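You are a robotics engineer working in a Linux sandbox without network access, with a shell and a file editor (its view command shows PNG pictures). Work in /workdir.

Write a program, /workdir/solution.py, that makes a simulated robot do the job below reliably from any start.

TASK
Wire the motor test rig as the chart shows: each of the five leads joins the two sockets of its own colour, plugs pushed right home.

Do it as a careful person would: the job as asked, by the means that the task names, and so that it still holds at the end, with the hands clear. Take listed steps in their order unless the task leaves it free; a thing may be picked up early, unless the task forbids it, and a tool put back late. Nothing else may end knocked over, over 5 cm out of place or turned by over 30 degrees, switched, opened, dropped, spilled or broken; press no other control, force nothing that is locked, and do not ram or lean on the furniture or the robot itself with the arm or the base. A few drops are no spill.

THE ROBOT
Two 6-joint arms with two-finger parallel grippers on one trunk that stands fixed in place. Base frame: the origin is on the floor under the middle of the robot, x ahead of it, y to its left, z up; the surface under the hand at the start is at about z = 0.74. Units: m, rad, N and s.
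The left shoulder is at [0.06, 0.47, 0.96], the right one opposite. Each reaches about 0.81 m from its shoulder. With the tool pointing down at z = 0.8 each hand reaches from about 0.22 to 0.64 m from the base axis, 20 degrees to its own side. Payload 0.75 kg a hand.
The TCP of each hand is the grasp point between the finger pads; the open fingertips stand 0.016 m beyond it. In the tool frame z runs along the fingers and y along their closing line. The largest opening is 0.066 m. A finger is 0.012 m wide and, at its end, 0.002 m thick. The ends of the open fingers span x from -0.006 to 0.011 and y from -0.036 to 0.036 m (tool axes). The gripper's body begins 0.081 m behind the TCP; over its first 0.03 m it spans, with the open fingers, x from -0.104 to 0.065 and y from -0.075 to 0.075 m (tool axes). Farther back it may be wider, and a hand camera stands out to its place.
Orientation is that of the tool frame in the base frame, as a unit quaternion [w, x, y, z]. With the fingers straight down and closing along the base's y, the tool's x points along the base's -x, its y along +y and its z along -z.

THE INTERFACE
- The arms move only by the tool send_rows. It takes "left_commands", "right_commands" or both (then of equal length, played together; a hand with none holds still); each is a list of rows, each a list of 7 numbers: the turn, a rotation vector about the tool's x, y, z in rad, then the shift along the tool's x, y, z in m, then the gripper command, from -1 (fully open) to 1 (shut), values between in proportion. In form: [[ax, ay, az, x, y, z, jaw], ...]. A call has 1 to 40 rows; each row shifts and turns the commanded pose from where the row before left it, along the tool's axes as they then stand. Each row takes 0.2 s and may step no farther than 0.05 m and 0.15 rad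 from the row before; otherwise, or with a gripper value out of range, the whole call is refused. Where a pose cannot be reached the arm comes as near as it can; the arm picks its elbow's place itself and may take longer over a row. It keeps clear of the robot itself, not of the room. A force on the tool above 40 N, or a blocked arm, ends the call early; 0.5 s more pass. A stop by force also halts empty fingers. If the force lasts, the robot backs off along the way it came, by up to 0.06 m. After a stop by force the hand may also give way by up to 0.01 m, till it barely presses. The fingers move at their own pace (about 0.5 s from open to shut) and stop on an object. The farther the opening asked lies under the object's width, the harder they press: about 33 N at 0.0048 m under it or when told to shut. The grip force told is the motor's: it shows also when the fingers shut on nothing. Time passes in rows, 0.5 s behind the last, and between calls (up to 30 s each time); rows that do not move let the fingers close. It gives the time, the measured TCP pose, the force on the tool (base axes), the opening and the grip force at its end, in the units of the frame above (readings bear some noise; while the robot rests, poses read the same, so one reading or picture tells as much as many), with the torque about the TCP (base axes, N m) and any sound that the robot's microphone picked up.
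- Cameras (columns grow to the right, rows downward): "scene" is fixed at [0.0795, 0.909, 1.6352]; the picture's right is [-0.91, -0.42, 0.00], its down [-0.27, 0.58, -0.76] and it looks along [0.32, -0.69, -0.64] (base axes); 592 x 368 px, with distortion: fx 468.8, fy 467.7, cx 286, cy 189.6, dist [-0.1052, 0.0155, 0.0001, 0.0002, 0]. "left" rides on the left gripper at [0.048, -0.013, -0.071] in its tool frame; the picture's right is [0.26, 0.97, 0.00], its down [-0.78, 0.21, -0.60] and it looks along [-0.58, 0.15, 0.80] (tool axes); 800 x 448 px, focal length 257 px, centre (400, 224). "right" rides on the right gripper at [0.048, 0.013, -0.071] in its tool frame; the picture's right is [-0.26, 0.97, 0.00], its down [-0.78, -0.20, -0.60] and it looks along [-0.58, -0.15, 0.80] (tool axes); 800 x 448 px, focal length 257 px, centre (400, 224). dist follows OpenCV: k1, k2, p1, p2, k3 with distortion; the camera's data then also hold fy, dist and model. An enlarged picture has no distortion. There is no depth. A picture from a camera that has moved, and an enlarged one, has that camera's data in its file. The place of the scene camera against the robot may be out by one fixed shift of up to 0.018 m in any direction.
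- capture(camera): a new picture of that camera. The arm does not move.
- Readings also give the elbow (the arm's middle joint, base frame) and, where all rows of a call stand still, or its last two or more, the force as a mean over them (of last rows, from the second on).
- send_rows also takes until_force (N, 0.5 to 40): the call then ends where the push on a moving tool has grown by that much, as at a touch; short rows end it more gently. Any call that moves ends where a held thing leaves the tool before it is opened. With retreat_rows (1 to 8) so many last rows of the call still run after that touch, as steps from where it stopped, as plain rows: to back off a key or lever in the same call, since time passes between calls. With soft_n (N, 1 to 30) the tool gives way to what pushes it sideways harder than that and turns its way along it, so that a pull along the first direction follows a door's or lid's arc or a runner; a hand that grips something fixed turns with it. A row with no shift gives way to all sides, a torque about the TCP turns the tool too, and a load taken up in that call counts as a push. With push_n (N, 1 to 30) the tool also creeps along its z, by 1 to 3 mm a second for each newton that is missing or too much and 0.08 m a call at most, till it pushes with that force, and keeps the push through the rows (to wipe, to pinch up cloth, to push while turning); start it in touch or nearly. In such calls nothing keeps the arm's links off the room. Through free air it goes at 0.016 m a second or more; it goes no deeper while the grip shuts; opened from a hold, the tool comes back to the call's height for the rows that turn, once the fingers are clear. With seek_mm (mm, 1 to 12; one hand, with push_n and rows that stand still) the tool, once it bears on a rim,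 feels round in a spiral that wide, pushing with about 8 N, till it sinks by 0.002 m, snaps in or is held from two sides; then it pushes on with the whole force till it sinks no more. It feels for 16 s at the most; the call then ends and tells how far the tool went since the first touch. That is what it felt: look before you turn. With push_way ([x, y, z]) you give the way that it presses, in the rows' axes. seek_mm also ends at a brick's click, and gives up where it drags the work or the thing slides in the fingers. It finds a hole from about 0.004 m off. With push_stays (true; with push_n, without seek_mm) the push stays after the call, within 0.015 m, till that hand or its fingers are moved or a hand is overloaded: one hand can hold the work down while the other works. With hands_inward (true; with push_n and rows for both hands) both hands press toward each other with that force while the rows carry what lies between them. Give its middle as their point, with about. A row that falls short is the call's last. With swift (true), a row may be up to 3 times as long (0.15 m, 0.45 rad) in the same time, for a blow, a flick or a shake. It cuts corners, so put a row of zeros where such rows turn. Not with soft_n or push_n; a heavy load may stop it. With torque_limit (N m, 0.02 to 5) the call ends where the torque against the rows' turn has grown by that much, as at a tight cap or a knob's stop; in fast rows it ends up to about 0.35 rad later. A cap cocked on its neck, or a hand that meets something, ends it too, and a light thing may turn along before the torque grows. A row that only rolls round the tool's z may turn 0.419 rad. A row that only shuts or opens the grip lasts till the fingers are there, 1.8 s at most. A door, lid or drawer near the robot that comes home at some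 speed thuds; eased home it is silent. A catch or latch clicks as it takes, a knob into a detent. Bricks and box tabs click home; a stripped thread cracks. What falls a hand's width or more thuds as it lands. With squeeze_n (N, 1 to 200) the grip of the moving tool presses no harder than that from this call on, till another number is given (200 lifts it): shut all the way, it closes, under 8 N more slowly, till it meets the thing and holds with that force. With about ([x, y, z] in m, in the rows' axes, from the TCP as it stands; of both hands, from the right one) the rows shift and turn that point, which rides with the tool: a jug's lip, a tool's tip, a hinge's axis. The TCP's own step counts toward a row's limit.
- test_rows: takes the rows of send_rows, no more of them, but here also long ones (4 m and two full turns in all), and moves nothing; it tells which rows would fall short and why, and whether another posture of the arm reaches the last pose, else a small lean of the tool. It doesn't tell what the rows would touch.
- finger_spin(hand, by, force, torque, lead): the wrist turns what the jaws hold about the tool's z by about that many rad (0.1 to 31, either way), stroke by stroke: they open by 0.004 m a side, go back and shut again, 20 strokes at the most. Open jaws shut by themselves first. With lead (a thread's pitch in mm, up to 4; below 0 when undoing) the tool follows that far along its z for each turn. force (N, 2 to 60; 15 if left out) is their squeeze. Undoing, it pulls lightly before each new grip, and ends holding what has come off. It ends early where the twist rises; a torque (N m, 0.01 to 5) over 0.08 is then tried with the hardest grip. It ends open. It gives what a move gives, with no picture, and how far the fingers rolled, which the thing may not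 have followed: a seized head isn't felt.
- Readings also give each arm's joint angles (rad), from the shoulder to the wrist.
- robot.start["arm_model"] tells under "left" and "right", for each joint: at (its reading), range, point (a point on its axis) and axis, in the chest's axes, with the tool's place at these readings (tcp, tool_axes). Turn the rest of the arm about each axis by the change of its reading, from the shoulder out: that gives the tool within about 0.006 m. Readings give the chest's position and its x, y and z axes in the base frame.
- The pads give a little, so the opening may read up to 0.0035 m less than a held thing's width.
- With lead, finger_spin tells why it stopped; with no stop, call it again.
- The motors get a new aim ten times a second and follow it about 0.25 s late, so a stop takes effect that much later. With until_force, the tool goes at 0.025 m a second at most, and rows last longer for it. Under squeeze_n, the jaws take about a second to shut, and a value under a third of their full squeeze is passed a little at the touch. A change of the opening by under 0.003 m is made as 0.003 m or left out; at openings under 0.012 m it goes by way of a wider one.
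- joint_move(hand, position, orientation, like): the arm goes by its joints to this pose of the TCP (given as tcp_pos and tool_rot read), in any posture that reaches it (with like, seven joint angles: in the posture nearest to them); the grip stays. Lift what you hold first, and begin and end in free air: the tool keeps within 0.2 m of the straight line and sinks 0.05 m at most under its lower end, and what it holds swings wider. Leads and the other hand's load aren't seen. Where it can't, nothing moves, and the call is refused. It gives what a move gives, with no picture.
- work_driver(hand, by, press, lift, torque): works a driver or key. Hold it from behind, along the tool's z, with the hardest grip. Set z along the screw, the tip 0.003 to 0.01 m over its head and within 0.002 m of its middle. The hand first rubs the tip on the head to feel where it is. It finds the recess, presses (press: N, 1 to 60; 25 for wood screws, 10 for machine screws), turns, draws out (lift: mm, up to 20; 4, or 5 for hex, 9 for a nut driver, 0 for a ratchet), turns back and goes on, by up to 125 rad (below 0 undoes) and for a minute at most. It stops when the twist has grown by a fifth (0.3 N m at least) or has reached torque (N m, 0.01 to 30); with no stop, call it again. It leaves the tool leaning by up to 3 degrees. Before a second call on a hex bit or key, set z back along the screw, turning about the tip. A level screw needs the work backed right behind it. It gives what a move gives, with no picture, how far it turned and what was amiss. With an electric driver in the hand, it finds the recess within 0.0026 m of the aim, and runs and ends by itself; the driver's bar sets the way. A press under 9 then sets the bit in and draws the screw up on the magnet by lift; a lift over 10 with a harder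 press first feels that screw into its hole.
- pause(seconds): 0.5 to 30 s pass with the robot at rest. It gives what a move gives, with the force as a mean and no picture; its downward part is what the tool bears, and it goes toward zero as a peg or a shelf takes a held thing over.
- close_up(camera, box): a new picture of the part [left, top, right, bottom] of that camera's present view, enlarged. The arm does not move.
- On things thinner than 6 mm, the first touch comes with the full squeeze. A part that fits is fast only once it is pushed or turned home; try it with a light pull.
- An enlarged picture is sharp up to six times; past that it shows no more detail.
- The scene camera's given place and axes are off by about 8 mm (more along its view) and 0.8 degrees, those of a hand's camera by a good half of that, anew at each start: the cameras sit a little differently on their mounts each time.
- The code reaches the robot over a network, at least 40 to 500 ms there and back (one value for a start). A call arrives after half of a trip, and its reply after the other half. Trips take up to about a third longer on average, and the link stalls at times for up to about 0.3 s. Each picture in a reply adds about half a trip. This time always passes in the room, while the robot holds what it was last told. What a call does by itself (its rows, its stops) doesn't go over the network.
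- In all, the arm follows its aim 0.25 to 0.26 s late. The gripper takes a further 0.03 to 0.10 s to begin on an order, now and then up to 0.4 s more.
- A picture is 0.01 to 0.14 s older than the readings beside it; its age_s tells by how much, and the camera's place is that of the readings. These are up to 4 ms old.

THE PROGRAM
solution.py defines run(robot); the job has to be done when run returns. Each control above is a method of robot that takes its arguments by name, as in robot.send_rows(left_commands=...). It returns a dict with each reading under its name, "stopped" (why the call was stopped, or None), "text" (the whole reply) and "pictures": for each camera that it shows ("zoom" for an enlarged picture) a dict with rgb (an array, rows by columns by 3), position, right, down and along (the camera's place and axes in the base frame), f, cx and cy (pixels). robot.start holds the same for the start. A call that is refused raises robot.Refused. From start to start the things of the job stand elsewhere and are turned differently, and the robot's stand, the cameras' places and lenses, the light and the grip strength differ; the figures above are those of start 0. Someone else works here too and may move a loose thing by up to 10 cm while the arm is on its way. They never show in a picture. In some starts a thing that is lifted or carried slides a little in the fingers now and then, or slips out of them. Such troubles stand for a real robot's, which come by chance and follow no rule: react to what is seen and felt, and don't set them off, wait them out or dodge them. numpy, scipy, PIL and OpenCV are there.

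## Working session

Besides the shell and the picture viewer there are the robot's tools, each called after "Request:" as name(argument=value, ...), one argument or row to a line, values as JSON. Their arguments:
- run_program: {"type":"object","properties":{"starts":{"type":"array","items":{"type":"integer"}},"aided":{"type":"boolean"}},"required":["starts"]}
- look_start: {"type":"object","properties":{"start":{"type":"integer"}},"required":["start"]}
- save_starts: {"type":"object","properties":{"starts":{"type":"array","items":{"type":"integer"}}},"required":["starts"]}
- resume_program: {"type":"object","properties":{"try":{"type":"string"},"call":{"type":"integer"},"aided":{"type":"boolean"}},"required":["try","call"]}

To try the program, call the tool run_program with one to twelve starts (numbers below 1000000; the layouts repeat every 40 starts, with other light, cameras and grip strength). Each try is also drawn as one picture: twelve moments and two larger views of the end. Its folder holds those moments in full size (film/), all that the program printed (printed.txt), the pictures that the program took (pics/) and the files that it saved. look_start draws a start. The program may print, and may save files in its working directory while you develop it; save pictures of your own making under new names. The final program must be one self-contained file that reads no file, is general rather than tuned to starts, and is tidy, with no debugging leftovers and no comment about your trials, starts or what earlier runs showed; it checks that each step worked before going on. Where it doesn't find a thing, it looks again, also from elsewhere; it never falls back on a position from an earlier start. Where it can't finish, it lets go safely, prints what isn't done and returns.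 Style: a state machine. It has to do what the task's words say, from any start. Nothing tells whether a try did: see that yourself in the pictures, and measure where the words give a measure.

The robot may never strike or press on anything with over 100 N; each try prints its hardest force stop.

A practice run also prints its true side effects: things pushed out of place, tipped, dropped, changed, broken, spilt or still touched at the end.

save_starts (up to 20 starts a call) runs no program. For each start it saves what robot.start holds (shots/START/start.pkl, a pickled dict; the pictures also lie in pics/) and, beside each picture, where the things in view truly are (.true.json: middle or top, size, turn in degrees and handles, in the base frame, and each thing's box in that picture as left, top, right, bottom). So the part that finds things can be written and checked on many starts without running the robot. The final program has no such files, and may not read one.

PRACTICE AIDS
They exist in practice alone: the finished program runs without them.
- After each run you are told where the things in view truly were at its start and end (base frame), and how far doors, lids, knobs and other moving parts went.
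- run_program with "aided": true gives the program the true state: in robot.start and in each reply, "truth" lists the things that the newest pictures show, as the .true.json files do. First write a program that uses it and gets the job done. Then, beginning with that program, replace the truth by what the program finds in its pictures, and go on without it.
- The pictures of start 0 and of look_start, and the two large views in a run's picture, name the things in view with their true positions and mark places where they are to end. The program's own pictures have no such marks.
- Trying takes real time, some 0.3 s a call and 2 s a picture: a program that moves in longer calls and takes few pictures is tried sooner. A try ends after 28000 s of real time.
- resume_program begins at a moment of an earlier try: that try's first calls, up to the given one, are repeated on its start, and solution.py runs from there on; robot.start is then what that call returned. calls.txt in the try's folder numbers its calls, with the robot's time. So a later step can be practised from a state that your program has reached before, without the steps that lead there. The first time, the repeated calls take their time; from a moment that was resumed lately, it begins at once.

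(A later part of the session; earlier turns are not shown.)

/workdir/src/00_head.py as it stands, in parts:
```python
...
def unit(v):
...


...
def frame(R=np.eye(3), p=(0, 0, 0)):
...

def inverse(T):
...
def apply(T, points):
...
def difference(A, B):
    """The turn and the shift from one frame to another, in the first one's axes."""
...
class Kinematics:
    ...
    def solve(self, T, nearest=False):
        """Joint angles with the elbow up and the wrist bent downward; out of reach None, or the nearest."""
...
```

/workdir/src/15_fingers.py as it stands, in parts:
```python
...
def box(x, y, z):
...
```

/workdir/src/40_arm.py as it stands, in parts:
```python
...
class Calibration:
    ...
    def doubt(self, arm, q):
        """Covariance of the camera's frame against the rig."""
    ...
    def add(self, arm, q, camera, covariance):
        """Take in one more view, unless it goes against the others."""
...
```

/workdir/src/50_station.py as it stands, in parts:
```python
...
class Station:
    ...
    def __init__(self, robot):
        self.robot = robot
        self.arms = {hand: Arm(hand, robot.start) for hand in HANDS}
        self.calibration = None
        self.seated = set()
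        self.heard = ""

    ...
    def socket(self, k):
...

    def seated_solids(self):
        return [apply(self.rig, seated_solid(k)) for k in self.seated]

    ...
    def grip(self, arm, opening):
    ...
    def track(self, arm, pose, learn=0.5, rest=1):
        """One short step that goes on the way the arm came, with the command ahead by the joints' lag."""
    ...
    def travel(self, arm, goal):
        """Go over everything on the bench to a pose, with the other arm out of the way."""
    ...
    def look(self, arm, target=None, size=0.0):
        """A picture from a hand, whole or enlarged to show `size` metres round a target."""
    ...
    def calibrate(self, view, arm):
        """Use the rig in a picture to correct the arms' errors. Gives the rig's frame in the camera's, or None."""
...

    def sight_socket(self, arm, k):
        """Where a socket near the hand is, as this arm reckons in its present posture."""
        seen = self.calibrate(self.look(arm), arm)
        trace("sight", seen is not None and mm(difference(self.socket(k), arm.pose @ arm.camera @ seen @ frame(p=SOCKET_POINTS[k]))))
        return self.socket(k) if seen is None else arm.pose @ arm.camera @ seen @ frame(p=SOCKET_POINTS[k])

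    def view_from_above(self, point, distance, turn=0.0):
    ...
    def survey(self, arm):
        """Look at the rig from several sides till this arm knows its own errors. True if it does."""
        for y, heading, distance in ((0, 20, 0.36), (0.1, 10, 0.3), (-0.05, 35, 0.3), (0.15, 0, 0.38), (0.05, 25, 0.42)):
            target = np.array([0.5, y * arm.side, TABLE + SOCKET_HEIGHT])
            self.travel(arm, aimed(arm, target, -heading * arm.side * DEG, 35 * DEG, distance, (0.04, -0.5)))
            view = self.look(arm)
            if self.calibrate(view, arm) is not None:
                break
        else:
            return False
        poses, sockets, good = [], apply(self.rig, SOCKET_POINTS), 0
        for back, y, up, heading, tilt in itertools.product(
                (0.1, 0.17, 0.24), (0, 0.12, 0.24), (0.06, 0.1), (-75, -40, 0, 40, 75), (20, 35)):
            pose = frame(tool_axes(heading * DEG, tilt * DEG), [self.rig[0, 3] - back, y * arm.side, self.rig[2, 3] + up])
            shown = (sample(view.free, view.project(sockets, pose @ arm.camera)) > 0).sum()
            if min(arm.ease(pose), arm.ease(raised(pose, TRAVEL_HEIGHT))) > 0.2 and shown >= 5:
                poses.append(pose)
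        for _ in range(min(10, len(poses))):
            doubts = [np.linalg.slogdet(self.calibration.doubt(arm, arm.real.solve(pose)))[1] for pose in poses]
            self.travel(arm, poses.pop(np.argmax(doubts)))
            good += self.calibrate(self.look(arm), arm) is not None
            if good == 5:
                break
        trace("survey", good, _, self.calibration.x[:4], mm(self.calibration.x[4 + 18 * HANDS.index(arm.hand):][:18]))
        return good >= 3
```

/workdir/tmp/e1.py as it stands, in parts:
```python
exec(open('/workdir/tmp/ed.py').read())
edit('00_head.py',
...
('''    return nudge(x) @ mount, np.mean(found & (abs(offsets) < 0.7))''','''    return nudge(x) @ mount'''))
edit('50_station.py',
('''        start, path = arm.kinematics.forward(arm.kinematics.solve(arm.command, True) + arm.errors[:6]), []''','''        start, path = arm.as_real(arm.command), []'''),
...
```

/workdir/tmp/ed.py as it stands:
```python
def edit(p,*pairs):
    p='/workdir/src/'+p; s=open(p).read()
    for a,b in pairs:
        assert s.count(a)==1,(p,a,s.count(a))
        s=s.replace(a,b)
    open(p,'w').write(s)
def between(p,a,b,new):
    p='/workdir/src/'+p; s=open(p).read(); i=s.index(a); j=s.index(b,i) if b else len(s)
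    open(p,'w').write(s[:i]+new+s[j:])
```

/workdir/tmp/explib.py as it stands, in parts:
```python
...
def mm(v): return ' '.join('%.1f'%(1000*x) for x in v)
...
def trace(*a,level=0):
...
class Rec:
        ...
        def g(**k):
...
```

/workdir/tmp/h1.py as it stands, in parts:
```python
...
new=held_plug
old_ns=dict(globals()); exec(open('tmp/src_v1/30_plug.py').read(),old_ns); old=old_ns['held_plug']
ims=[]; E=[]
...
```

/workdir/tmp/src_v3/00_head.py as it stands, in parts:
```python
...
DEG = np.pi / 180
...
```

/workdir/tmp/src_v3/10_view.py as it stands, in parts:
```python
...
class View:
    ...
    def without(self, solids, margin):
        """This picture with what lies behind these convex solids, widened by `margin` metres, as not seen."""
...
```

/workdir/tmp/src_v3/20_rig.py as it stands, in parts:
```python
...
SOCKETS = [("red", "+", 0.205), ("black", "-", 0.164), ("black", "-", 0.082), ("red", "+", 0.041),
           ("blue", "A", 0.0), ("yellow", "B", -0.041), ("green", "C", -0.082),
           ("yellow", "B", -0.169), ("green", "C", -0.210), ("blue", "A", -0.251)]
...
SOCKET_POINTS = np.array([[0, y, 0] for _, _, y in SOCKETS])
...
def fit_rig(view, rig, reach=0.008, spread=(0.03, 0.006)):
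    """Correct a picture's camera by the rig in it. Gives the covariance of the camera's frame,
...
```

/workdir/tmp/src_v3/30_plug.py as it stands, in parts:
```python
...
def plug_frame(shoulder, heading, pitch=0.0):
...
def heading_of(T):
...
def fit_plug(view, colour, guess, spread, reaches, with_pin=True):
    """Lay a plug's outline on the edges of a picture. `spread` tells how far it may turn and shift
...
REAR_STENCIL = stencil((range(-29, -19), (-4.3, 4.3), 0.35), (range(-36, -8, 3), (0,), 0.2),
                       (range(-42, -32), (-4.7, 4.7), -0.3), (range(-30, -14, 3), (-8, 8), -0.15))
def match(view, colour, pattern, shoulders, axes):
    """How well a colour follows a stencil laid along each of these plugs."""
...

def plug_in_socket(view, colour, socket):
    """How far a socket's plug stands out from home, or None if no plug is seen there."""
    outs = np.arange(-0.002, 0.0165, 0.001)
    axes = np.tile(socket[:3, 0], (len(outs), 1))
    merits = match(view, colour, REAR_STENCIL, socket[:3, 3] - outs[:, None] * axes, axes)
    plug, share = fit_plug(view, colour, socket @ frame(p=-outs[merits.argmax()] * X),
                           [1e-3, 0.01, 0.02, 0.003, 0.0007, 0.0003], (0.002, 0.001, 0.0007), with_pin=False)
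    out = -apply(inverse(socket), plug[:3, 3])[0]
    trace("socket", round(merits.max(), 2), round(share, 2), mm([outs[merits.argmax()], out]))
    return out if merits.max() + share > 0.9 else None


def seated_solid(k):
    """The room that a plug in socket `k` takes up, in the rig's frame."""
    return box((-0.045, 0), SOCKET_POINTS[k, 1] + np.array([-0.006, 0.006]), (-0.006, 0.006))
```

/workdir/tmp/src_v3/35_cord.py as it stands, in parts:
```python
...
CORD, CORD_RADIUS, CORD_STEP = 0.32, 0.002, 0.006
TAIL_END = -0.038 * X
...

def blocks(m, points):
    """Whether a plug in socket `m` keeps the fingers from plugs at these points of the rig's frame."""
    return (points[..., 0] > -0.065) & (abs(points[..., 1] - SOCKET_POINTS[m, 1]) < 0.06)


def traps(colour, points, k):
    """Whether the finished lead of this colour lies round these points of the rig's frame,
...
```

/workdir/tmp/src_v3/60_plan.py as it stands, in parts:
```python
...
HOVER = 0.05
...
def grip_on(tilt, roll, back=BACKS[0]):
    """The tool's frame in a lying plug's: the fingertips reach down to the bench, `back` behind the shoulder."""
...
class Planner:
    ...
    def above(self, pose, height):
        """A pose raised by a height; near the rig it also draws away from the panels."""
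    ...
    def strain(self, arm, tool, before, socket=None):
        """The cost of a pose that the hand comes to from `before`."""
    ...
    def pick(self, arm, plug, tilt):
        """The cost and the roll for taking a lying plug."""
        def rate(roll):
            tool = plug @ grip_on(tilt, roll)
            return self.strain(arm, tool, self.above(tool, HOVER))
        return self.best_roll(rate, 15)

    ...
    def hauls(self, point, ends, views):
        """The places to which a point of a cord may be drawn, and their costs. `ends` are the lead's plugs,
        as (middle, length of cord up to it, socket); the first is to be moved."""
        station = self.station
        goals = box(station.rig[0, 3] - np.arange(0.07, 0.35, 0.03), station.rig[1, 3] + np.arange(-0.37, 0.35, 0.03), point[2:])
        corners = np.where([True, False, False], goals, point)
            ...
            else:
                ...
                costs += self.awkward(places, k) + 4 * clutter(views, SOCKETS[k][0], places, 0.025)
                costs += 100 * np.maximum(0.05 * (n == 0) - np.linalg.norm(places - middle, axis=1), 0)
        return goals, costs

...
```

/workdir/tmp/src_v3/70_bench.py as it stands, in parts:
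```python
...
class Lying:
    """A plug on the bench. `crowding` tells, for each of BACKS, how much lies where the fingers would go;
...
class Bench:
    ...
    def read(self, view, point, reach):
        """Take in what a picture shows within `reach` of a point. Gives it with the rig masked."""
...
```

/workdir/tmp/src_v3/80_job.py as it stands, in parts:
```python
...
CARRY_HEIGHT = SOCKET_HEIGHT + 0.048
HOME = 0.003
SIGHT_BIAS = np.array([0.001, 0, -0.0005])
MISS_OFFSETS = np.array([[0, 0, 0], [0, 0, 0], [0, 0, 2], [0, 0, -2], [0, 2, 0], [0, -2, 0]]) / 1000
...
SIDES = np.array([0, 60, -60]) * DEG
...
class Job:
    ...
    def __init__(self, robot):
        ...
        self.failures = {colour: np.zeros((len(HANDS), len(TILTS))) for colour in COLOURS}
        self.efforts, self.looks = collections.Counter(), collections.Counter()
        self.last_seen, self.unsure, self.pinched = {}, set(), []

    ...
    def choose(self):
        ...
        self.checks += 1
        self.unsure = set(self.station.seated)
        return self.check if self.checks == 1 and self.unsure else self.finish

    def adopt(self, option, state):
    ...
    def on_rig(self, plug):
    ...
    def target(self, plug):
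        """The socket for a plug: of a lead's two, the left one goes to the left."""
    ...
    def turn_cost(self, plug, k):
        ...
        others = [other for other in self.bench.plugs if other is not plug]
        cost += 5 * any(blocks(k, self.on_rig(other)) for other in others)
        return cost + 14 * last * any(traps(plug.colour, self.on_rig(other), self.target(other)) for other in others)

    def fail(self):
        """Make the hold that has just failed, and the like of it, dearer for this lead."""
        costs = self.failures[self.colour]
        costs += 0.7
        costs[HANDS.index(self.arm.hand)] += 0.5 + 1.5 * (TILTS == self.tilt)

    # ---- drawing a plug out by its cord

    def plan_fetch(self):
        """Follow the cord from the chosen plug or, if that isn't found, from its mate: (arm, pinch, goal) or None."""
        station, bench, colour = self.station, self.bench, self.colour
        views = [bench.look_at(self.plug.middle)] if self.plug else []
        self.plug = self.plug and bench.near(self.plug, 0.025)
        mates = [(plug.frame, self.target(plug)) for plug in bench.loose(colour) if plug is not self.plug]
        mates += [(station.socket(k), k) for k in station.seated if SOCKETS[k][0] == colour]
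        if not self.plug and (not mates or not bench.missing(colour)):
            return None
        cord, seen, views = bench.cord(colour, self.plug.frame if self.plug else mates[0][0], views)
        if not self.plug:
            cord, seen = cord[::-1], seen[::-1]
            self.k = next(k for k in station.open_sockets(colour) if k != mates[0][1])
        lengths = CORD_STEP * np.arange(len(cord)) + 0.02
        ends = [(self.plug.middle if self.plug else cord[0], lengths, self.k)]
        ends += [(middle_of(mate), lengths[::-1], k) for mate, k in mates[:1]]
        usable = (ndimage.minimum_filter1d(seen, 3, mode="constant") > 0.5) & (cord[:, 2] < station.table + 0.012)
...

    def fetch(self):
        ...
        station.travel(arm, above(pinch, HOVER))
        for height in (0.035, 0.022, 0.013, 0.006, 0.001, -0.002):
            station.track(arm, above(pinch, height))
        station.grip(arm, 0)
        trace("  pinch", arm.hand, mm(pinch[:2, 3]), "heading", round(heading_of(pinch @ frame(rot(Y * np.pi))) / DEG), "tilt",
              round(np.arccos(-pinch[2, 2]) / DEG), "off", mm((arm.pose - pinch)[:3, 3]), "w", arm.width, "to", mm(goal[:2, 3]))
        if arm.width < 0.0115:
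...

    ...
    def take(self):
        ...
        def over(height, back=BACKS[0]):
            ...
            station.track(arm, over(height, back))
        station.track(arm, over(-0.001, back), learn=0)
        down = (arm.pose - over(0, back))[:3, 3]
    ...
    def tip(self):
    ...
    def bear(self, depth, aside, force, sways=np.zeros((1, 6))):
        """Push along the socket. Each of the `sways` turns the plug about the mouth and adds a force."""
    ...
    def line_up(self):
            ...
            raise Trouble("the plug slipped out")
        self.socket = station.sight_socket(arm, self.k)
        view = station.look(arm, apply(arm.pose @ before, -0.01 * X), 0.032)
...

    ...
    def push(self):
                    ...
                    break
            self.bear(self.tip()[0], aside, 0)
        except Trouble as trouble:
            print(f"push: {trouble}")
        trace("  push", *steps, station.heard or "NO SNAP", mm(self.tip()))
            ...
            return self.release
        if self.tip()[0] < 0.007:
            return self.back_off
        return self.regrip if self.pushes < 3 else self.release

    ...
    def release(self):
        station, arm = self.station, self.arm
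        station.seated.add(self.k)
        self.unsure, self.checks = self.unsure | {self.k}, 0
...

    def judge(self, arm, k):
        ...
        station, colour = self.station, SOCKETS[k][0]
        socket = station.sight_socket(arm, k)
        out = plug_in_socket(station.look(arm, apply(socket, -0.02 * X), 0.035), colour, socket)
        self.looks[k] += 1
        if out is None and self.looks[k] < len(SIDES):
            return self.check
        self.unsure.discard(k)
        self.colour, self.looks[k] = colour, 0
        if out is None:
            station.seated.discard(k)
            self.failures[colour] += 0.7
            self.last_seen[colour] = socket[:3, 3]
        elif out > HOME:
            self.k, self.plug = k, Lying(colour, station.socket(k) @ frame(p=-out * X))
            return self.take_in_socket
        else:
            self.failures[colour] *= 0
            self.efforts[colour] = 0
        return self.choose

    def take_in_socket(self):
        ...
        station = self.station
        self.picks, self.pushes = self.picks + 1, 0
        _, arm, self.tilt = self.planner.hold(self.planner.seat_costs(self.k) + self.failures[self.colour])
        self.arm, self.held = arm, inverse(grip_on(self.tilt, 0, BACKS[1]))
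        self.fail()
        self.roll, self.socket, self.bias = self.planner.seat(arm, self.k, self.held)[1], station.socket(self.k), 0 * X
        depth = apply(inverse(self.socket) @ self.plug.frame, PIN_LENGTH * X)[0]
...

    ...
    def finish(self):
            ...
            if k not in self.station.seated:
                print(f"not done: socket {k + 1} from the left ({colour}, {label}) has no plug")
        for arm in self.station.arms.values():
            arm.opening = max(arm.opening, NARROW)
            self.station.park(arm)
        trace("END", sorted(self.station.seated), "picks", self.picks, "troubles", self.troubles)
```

View /workdir/tmp/o.png

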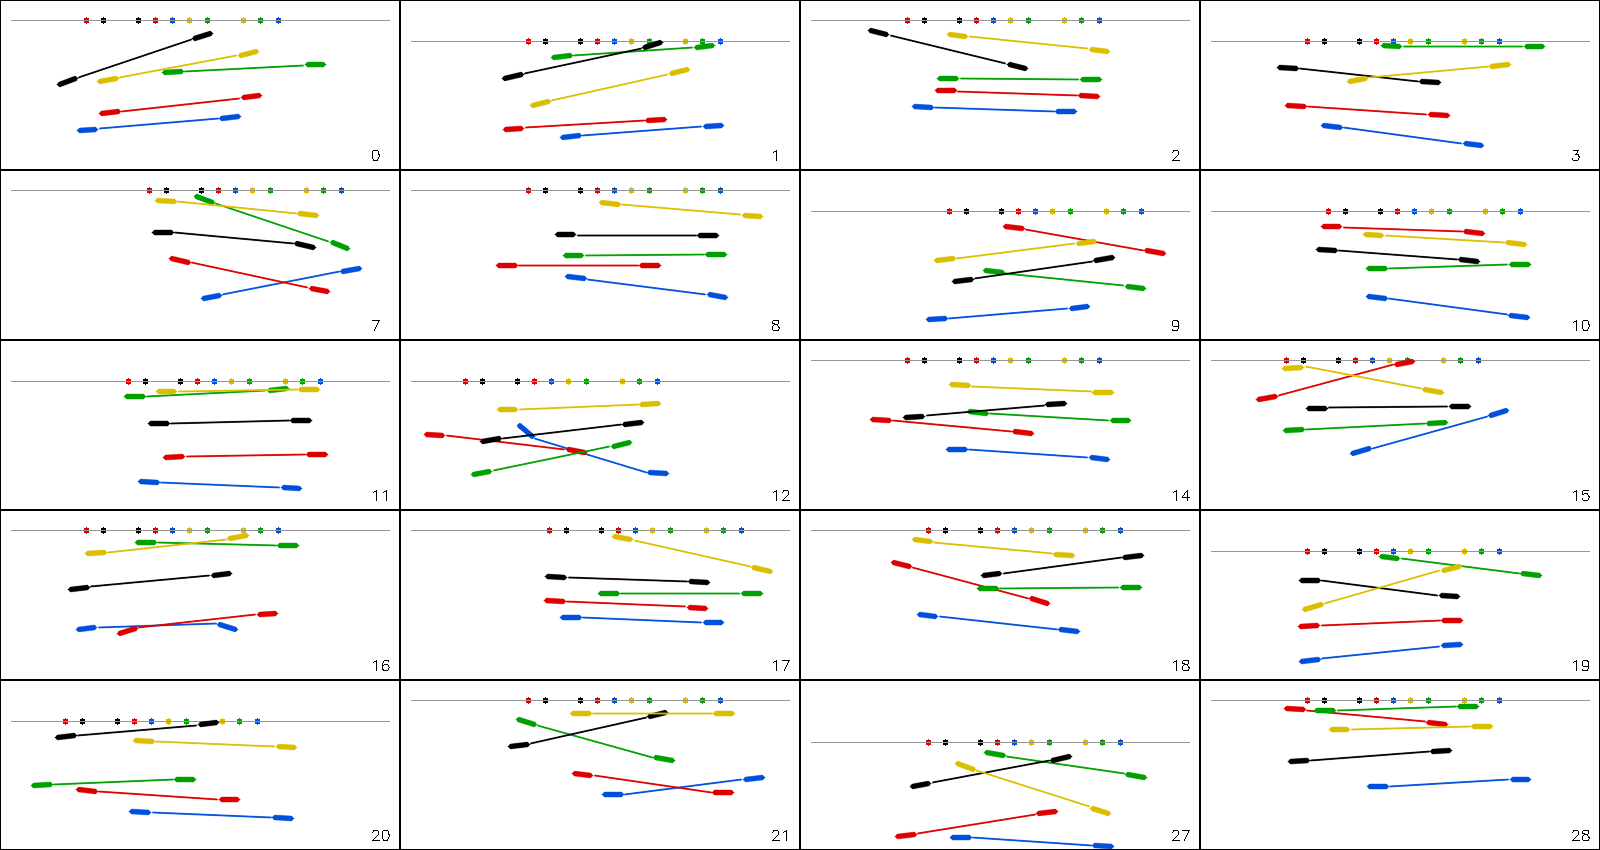

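```bash
cd /workdir && cat > tmp/e2.py <<'E'
exec(open('/workdir/tmp/ed.py').read())
between('30_plug.py','def plug_in_socket','def seated_solid','''def plug_in_socket(view, colour, socket):
    """How far a socket's plug stands out from home, or None if no plug is seen there, and whether that is
    seen clearly. Its cord may pull it askew, and its shoulder doesn't show against the socket's ring."""
    outs, turns = (grid.ravel() for grid in np.meshgrid(np.arange(-0.002, 0.0165, 0.001), np.arange(-18, 19, 2) * DEG))
    axes = np.c_[np.cos(turns), np.sin(turns), 0 * turns] @ socket[:3, :3].T
    merits = match(view, colour, REAR_STENCIL, socket[:3, 3] - outs[:, None] * axes, axes) - turns ** 2
    guess = socket @ plug_frame(0 * X, turns[merits.argmax()]) @ frame(p=-outs[merits.argmax()] * X)
    view = view.without([apply(socket, box((-0.004, 0.002), (-0.01, 0.01), (-0.006, 0.007)))], 0)
    plug, share = fit_plug(view, colour, guess, [1e-3, 0.002, 0.04, 0.003, 0.0007, 0.0003], (0.002, 0.001, 0.0007), False)
    out = -apply(inverse(socket), plug[:3, 3])[0]
    trace("socket", round(merits.max(), 2), round(share, 2), mm([out]), round(turns[merits.argmax()] / DEG))
    return (out if merits.max() + share > 0.8 else None), share > 0.7


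''')
edit('35_cord.py',('''def blocks(m''','''def crosses(a, b, c, d):
    """Whether the line from a to b and the one from c to d cross, seen from above."""
    def left(p, q, r):
        return np.cross(q - p, r - p)[2] > 0
    return left(a, b, c) != left(a, b, d) and left(c, d, a) != left(c, d, b)


def blocks(m'''))
edit('50_station.py',
('''        self.seated = set()
''','''        self.seated = []
'''),
('''    def sight_socket(self, arm, k):
        """Where a socket near the hand is, as this arm reckons in its present posture."""
        seen = self.calibrate(self.look(arm), arm)
        trace("sight", seen is not None and mm(difference(self.socket(k), arm.pose @ arm.camera @ seen @ frame(p=SOCKET_POINTS[k]))))
        return self.socket(k) if seen is None else arm.pose @ arm.camera @ seen @ frame(p=SOCKET_POINTS[k])
''','''    def sight_rig(self, arm):
        """Where the rig is, as this arm reckons in its present posture."""
        seen = self.calibrate(self.look(arm), arm)
        trace("sight", seen is not None and mm(difference(self.rig, arm.pose @ arm.camera @ seen)))
        return self.rig if seen is None else arm.pose @ arm.camera @ seen

    def inspect(self, arm, k):
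        """Look closely at a socket. Gives what `plug_in_socket` does."""
        rig = self.sight_rig(arm)
        view = self.look(arm, apply(rig, SOCKET_POINTS[k] - 0.02 * X), 0.035)
        panel = view.without([apply(rig, seated_solid(m)) for m in self.seated], 0.001)
        fit_rig(panel, rig, 0, (0.001, 0.002))
        view.T = panel.T
        return plug_in_socket(view, SOCKETS[k][0], rig @ frame(p=SOCKET_POINTS[k]))
'''),
('''        poses, sockets, good = [], apply(self.rig, SOCKET_POINTS), 0
''','''        poses, sockets, good = [], apply(self.rig, SOCKET_POINTS), [True]
'''),
('''        for _ in range(min(10, len(poses))):
            doubts = [np.linalg.slogdet(self.calibration.doubt(arm, arm.real.solve(pose)))[1] for pose in poses]
            self.travel(arm, poses.pop(np.argmax(doubts)))
            good += self.calibrate(self.look(arm), arm) is not None
            if good == 5:
                break
        trace("survey", good, _,''','''        while poses and sum(good) < 7 and len(good) < 13:
            poses.sort(key=lambda pose: np.linalg.slogdet(self.calibration.doubt(arm, arm.real.solve(pose, True)))[1])
            self.travel(arm, poses.pop(-1 if good[-1] else len(poses) // 3))
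            good.append(self.calibrate(self.look(arm), arm) is not None)
        trace("survey", sum(good), len(good),'''),
('return good >= 3','return sum(good) >= 4'))
edit('60_plan.py',
('''        """The cost and the roll for taking a lying plug."""
        def rate(roll):
            tool = plug @ grip_on(tilt, roll)
            return self.strain(arm, tool, self.above(tool, HOVER))
''','''        """The cost and the roll for taking a lying plug. Where the wrist would have to turn it the long way
        round, the cord would wind about the fingers."""
        reach = np.arctan2(*(plug - arm.real.base)[1::-1, 3])
        winds = abs(reach + (heading_of(plug) - reach + np.pi) % (2 * np.pi) - np.pi) > 170 * DEG

        def rate(roll):
            tool = plug @ grip_on(tilt, roll)
            return 8 * winds + self.strain(arm, tool, self.above(tool, HOVER))
'''),
('''                costs += 100 * np.maximum(0.05 * (n == 0)''','''                costs += 8 * np.maximum(unit(goals - places + 1e-6)[:, 0] - 0.6, 0) * (places != middle).any(1)
                costs += 100 * np.maximum(0.05 * (n == 0)'''))
edit('80_job.py',
('HOME = 0.003\nSIGHT_BIAS = np.array([0.001, 0, -0.0005])','HOME, MOST_PRESSES = 0.0012, 3\nSIGHT_BIAS = np.array([0.0006, 0, -0.0005])'),
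('self.efforts, self.looks = collections.Counter(), collections.Counter()','self.efforts, self.looks, self.presses = (collections.Counter() for _ in range(3))'),
('self.last_seen, self.unsure, self.pinched = {}, set(), []','self.last_seen, self.unsure, self.proud, self.pinched = {}, set(), set(), []'),
('''        cost += 5 * any(blocks(k, self.on_rig(other)) for other in others)
        return cost + 14 * last * any(traps(plug.colour, self.on_rig(other), self.target(other)) for other in others)
''','''        cost += 5 * any(blocks(k, self.on_rig(other)) for other in others)
        cost += 12 * any(self.hooks(m, other.middle, plug) for other in others for m in self.seated_later(other, plug))
        if last:
            return cost + 14 * any(traps(plug.colour, self.on_rig(other), self.target(other)) for other in others)
        return cost + 4 * any(self.hooks(k, self.far_end(plug), other) for other in others)

    def seated_later(self, plug, than):
        """The socket of a plug's mate, if that was seated after the mate of another, so that its cord lies on top."""
        later = itertools.takewhile(lambda m: SOCKETS[m][0] != than.colour, reversed(self.station.seated))
        return [m for m in later if SOCKETS[m][0] == plug.colour]

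    def mates(self, colour, plug):
        """The other plug of a lead, where it is known: a list of one (frame, socket) or none."""
        loose = [(other.frame, self.target(other)) for other in self.bench.loose(colour) if other is not plug]
        return (loose + [(self.station.socket(k), k) for k in self.station.seated if SOCKETS[k][0] == colour])[:1]

    def far_end(self, plug):
        mates = self.mates(plug.colour, plug)
        return apply(mates[0][0], TAIL_END) if mates else apply(plug.frame, -CORD * X)

    def hooks(self, k, end, plug):
        """Whether a cord from socket `k` to `end` lies over a plug's cord and across its way to its own socket."""
        ends = self.far_end(plug), self.station.socket(self.target(plug))[:3, 3]
        return SOCKETS[k][0] != plug.colour and all(crosses(self.station.socket(k)[:3, 3], end, plug.middle, to) for to in ends)
'''),
('''        mates = [(plug.frame, self.target(plug)) for plug in bench.loose(colour) if plug is not self.plug]
        mates += [(station.socket(k), k) for k in station.seated if SOCKETS[k][0] == colour]
''','''        mates = self.mates(colour, self.plug)
'''),
('for mate, k in mates[:1]]','for mate, k in mates]'),
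('0.006, 0.001, -0.002):','0.006, 0.0005, -0.003):'),
('station.track(arm, over(-0.001, back), learn=0)','station.track(arm, over(-0.002, back), learn=0)'),
('self.socket = station.sight_socket(arm, self.k)','self.socket = station.sight_rig(arm) @ frame(p=SOCKET_POINTS[self.k])'),
('''                    break
            self.bear(self.tip()[0], aside, 0)
''','''                    break
            if "snap" in station.heard:
                self.bear(self.tip()[0] + 0.001, aside, most)
                steps.append("on%.1f/%.0f" % (self.tip()[0] * 1000, np.linalg.norm(arm.force)))
            self.bear(self.tip()[0], aside, 0)
'''),
('station.seated.add(self.k)','station.seated.append(self.k)'),
('''        socket = station.sight_socket(arm, k)
        out = plug_in_socket(station.look(arm, apply(socket, -0.02 * X), 0.035), colour, socket)
        self.looks[k] += 1
        if out is None and self.looks[k] < len(SIDES):
            return self.check
        self.unsure.discard(k)
        self.colour, self.looks[k] = colour, 0
        if out is None:
            station.seated.discard(k)
            self.failures[colour] += 0.7
            self.last_seen[colour] = socket[:3, 3]
        elif out > HOME:
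            self.k, self.plug = k, Lying(colour, station.socket(k) @ frame(p=-out * X))
            return self.take_in_socket
        else:
            self.failures[colour] *= 0
            self.efforts[colour] = 0
        return self.choose
''','''        out, clear = station.inspect(arm, k)
        self.looks[k] += 1
        if not clear and self.looks[k] < len(SIDES):
            return self.check
        self.unsure.discard(k)
        self.proud.discard(k)
        self.colour, self.looks[k] = colour, 0
        if out is None:
            station.seated.remove(k)
            self.failures[colour] += 0.7
            self.last_seen[colour] = station.socket(k)[:3, 3]
        elif out > HOME:
            self.proud.add(k)
            if self.presses[k] < MOST_PRESSES:
                self.k, self.plug = k, Lying(colour, station.socket(k) @ frame(p=-out * X))
                return self.take_in_socket
        else:
            self.failures[colour] *= 0
            self.efforts[colour] = self.presses[k] = 0
        return self.choose
'''),
('''        self.picks, self.pushes = self.picks + 1, 0
''','''        self.picks, self.pushes = self.picks + 1, 0
        self.presses[self.k] += 1
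        self.unsure.add(self.k)
        trace("press", self.k)
'''),
('''        station.grip(arm, 0)
        station.seated.discard(self.k)
        return self.push if''','''        station.grip(arm, 0)
        return self.push if'''),
('''        station.seated.append(self.k)
''','''        station.seated += [self.k] * (self.k not in station.seated)
'''),
('''        if self.tip()[0] < 0.007:
            return self.back_off
''','''        if self.tip()[0] < 0.007 and self.k not in station.seated:
            return self.back_off
'''),
('''                print(f"not done: socket {k + 1} from the left ({colour}, {label}) has no plug")
''','''                print(f"not done: socket {k + 1} from the left ({colour}, {label}) has no plug")
            elif k in self.proud | self.unsure:
                print(f"not done: the plug in socket {k + 1} from the left ({colour}, {label}) isn't seen to be right home")
'''),
('''        self.unsure = set(self.station.seated)
        return self.check if self.checks == 1 and self.unsure else self.finish
''','''        self.unsure = set(self.station.seated if self.checks == 1 else ())
        return self.check if self.unsure else self.finish
'''))
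E
python3 tmp/e2.py && tmp/build.sh tmp/dev.py && python3 tmp/names.py; cat tmp/ev.py
```

```text
1966 solution.py
undefined set()
unused {'__init__', 'reading_pose', 'true_plugs', '__getattr__'}
attrs {'cramped'}
import sys,re,glob
# compact event list: clean pick+seat cycles are shortened
for run in sys.argv[1:]:
  for d in sorted(glob.glob('/workdir/runs/'+run)):
    L=[re.sub(r'\s+',' ',re.sub(r'\[[^\]]*\]','',l)).strip() for l in open(d+'/trace.txt') if not l.startswith('.')]
    L=[l for l in L if not re.match(r'\d+ (sight|survey|scan)',l)]
    groups=[]
    for l in L:
        if re.match(r'\d+ (take|fetch [a-z]+ [0-9N]|search|END)',l) and 'fetch cost' not in l or not groups: groups.append([l])
        else: groups[-1].append(l)
    out=[]
    for g in groups:
        kinds=[l.split()[1] for l in g]; w=g[0].split()
        core=[k for k in kinds if k!='socket']
        if core==['take','grip','line','in','push'] and 'NO SNAP' not in ' '.join(g) and all(float(l.split()[2])+float(l.split()[3])>1.2 and float(l.split()[5])<2 for l in g if l.split()[1]=='socket'): out.append(w[2][:3]+w[7])
        elif core==['search']: out.append('s')
        else:
            s=[]
            for l in g:
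                w=l.split(); k=w[1]
                if k=='line': s.append('line(p%s %s tip %s)'%(w[7],w[8],','.join(w[-3:])) if abs(int(w[7]))>6 or float(w[8])<0.6 else 'line')
                elif k=='in': s.append('in')
                elif k=='MISS': s.append('MISS')
                elif k=='push': s.append('push' if 'NO SNAP' not in l else 'NOSNAP(%s)'%w[-3])
                elif k=='socket':
                    if not(float(w[2])+float(w[3])>1.2 and float(w[5])<2): s.append(l)
                elif k=='STOP': s.append(w[0]+' STOP '+(' '.join(w[2:]).split('|')[-1])[:90])
                else: s.append(l if k in('take','fetch','search','END') and 'cost' not in l else ' '.join(w[1:]))
            out.append('\n  '+'; '.join(s)+'\n  ')
    print('==',d.split('/')[-1],re.sub(r'\n\s*\n','\n',' '.join(out)).rstrip())
```

```bash
cd /workdir && python3 - <<'E'
exec(open('/workdir/tmp/ed.py').read())
edit('80_job.py',('self.efforts[colour] = self.presses[k] = 0','self.efforts[colour] = 0'),('HOME, MOST_PRESSES = 0.0012, 3','HOME, MOST_PRESSES = 0.0012, 4'))
s=open('/workdir/tmp/ev.py').read()
s=s.replace("float(l.split()[2])+float(l.split()[3])>1.2 and float(l.split()[5])<2","float(l.split()[3])>0.7 and float(l.split()[4])<=1.2").replace("float(w[2])+float(w[3])>1.2 and float(w[5])<2","float(w[3])>0.7 and float(w[4])<=1.2")
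s=s.replace("""        elif core==['search']""","""        elif core==['fetch','fetch','pinch','drawn'] and float(g[3].split()[-1])>0: out.append('F'+w[2][:3]+('?' if w[3]=='None' else ''))
        elif core==['search']""")
open('/workdir/tmp/ev.py','w').write(s)
E
tmp/build.sh tmp/dev.py
```

```text
1966 solution.py
```

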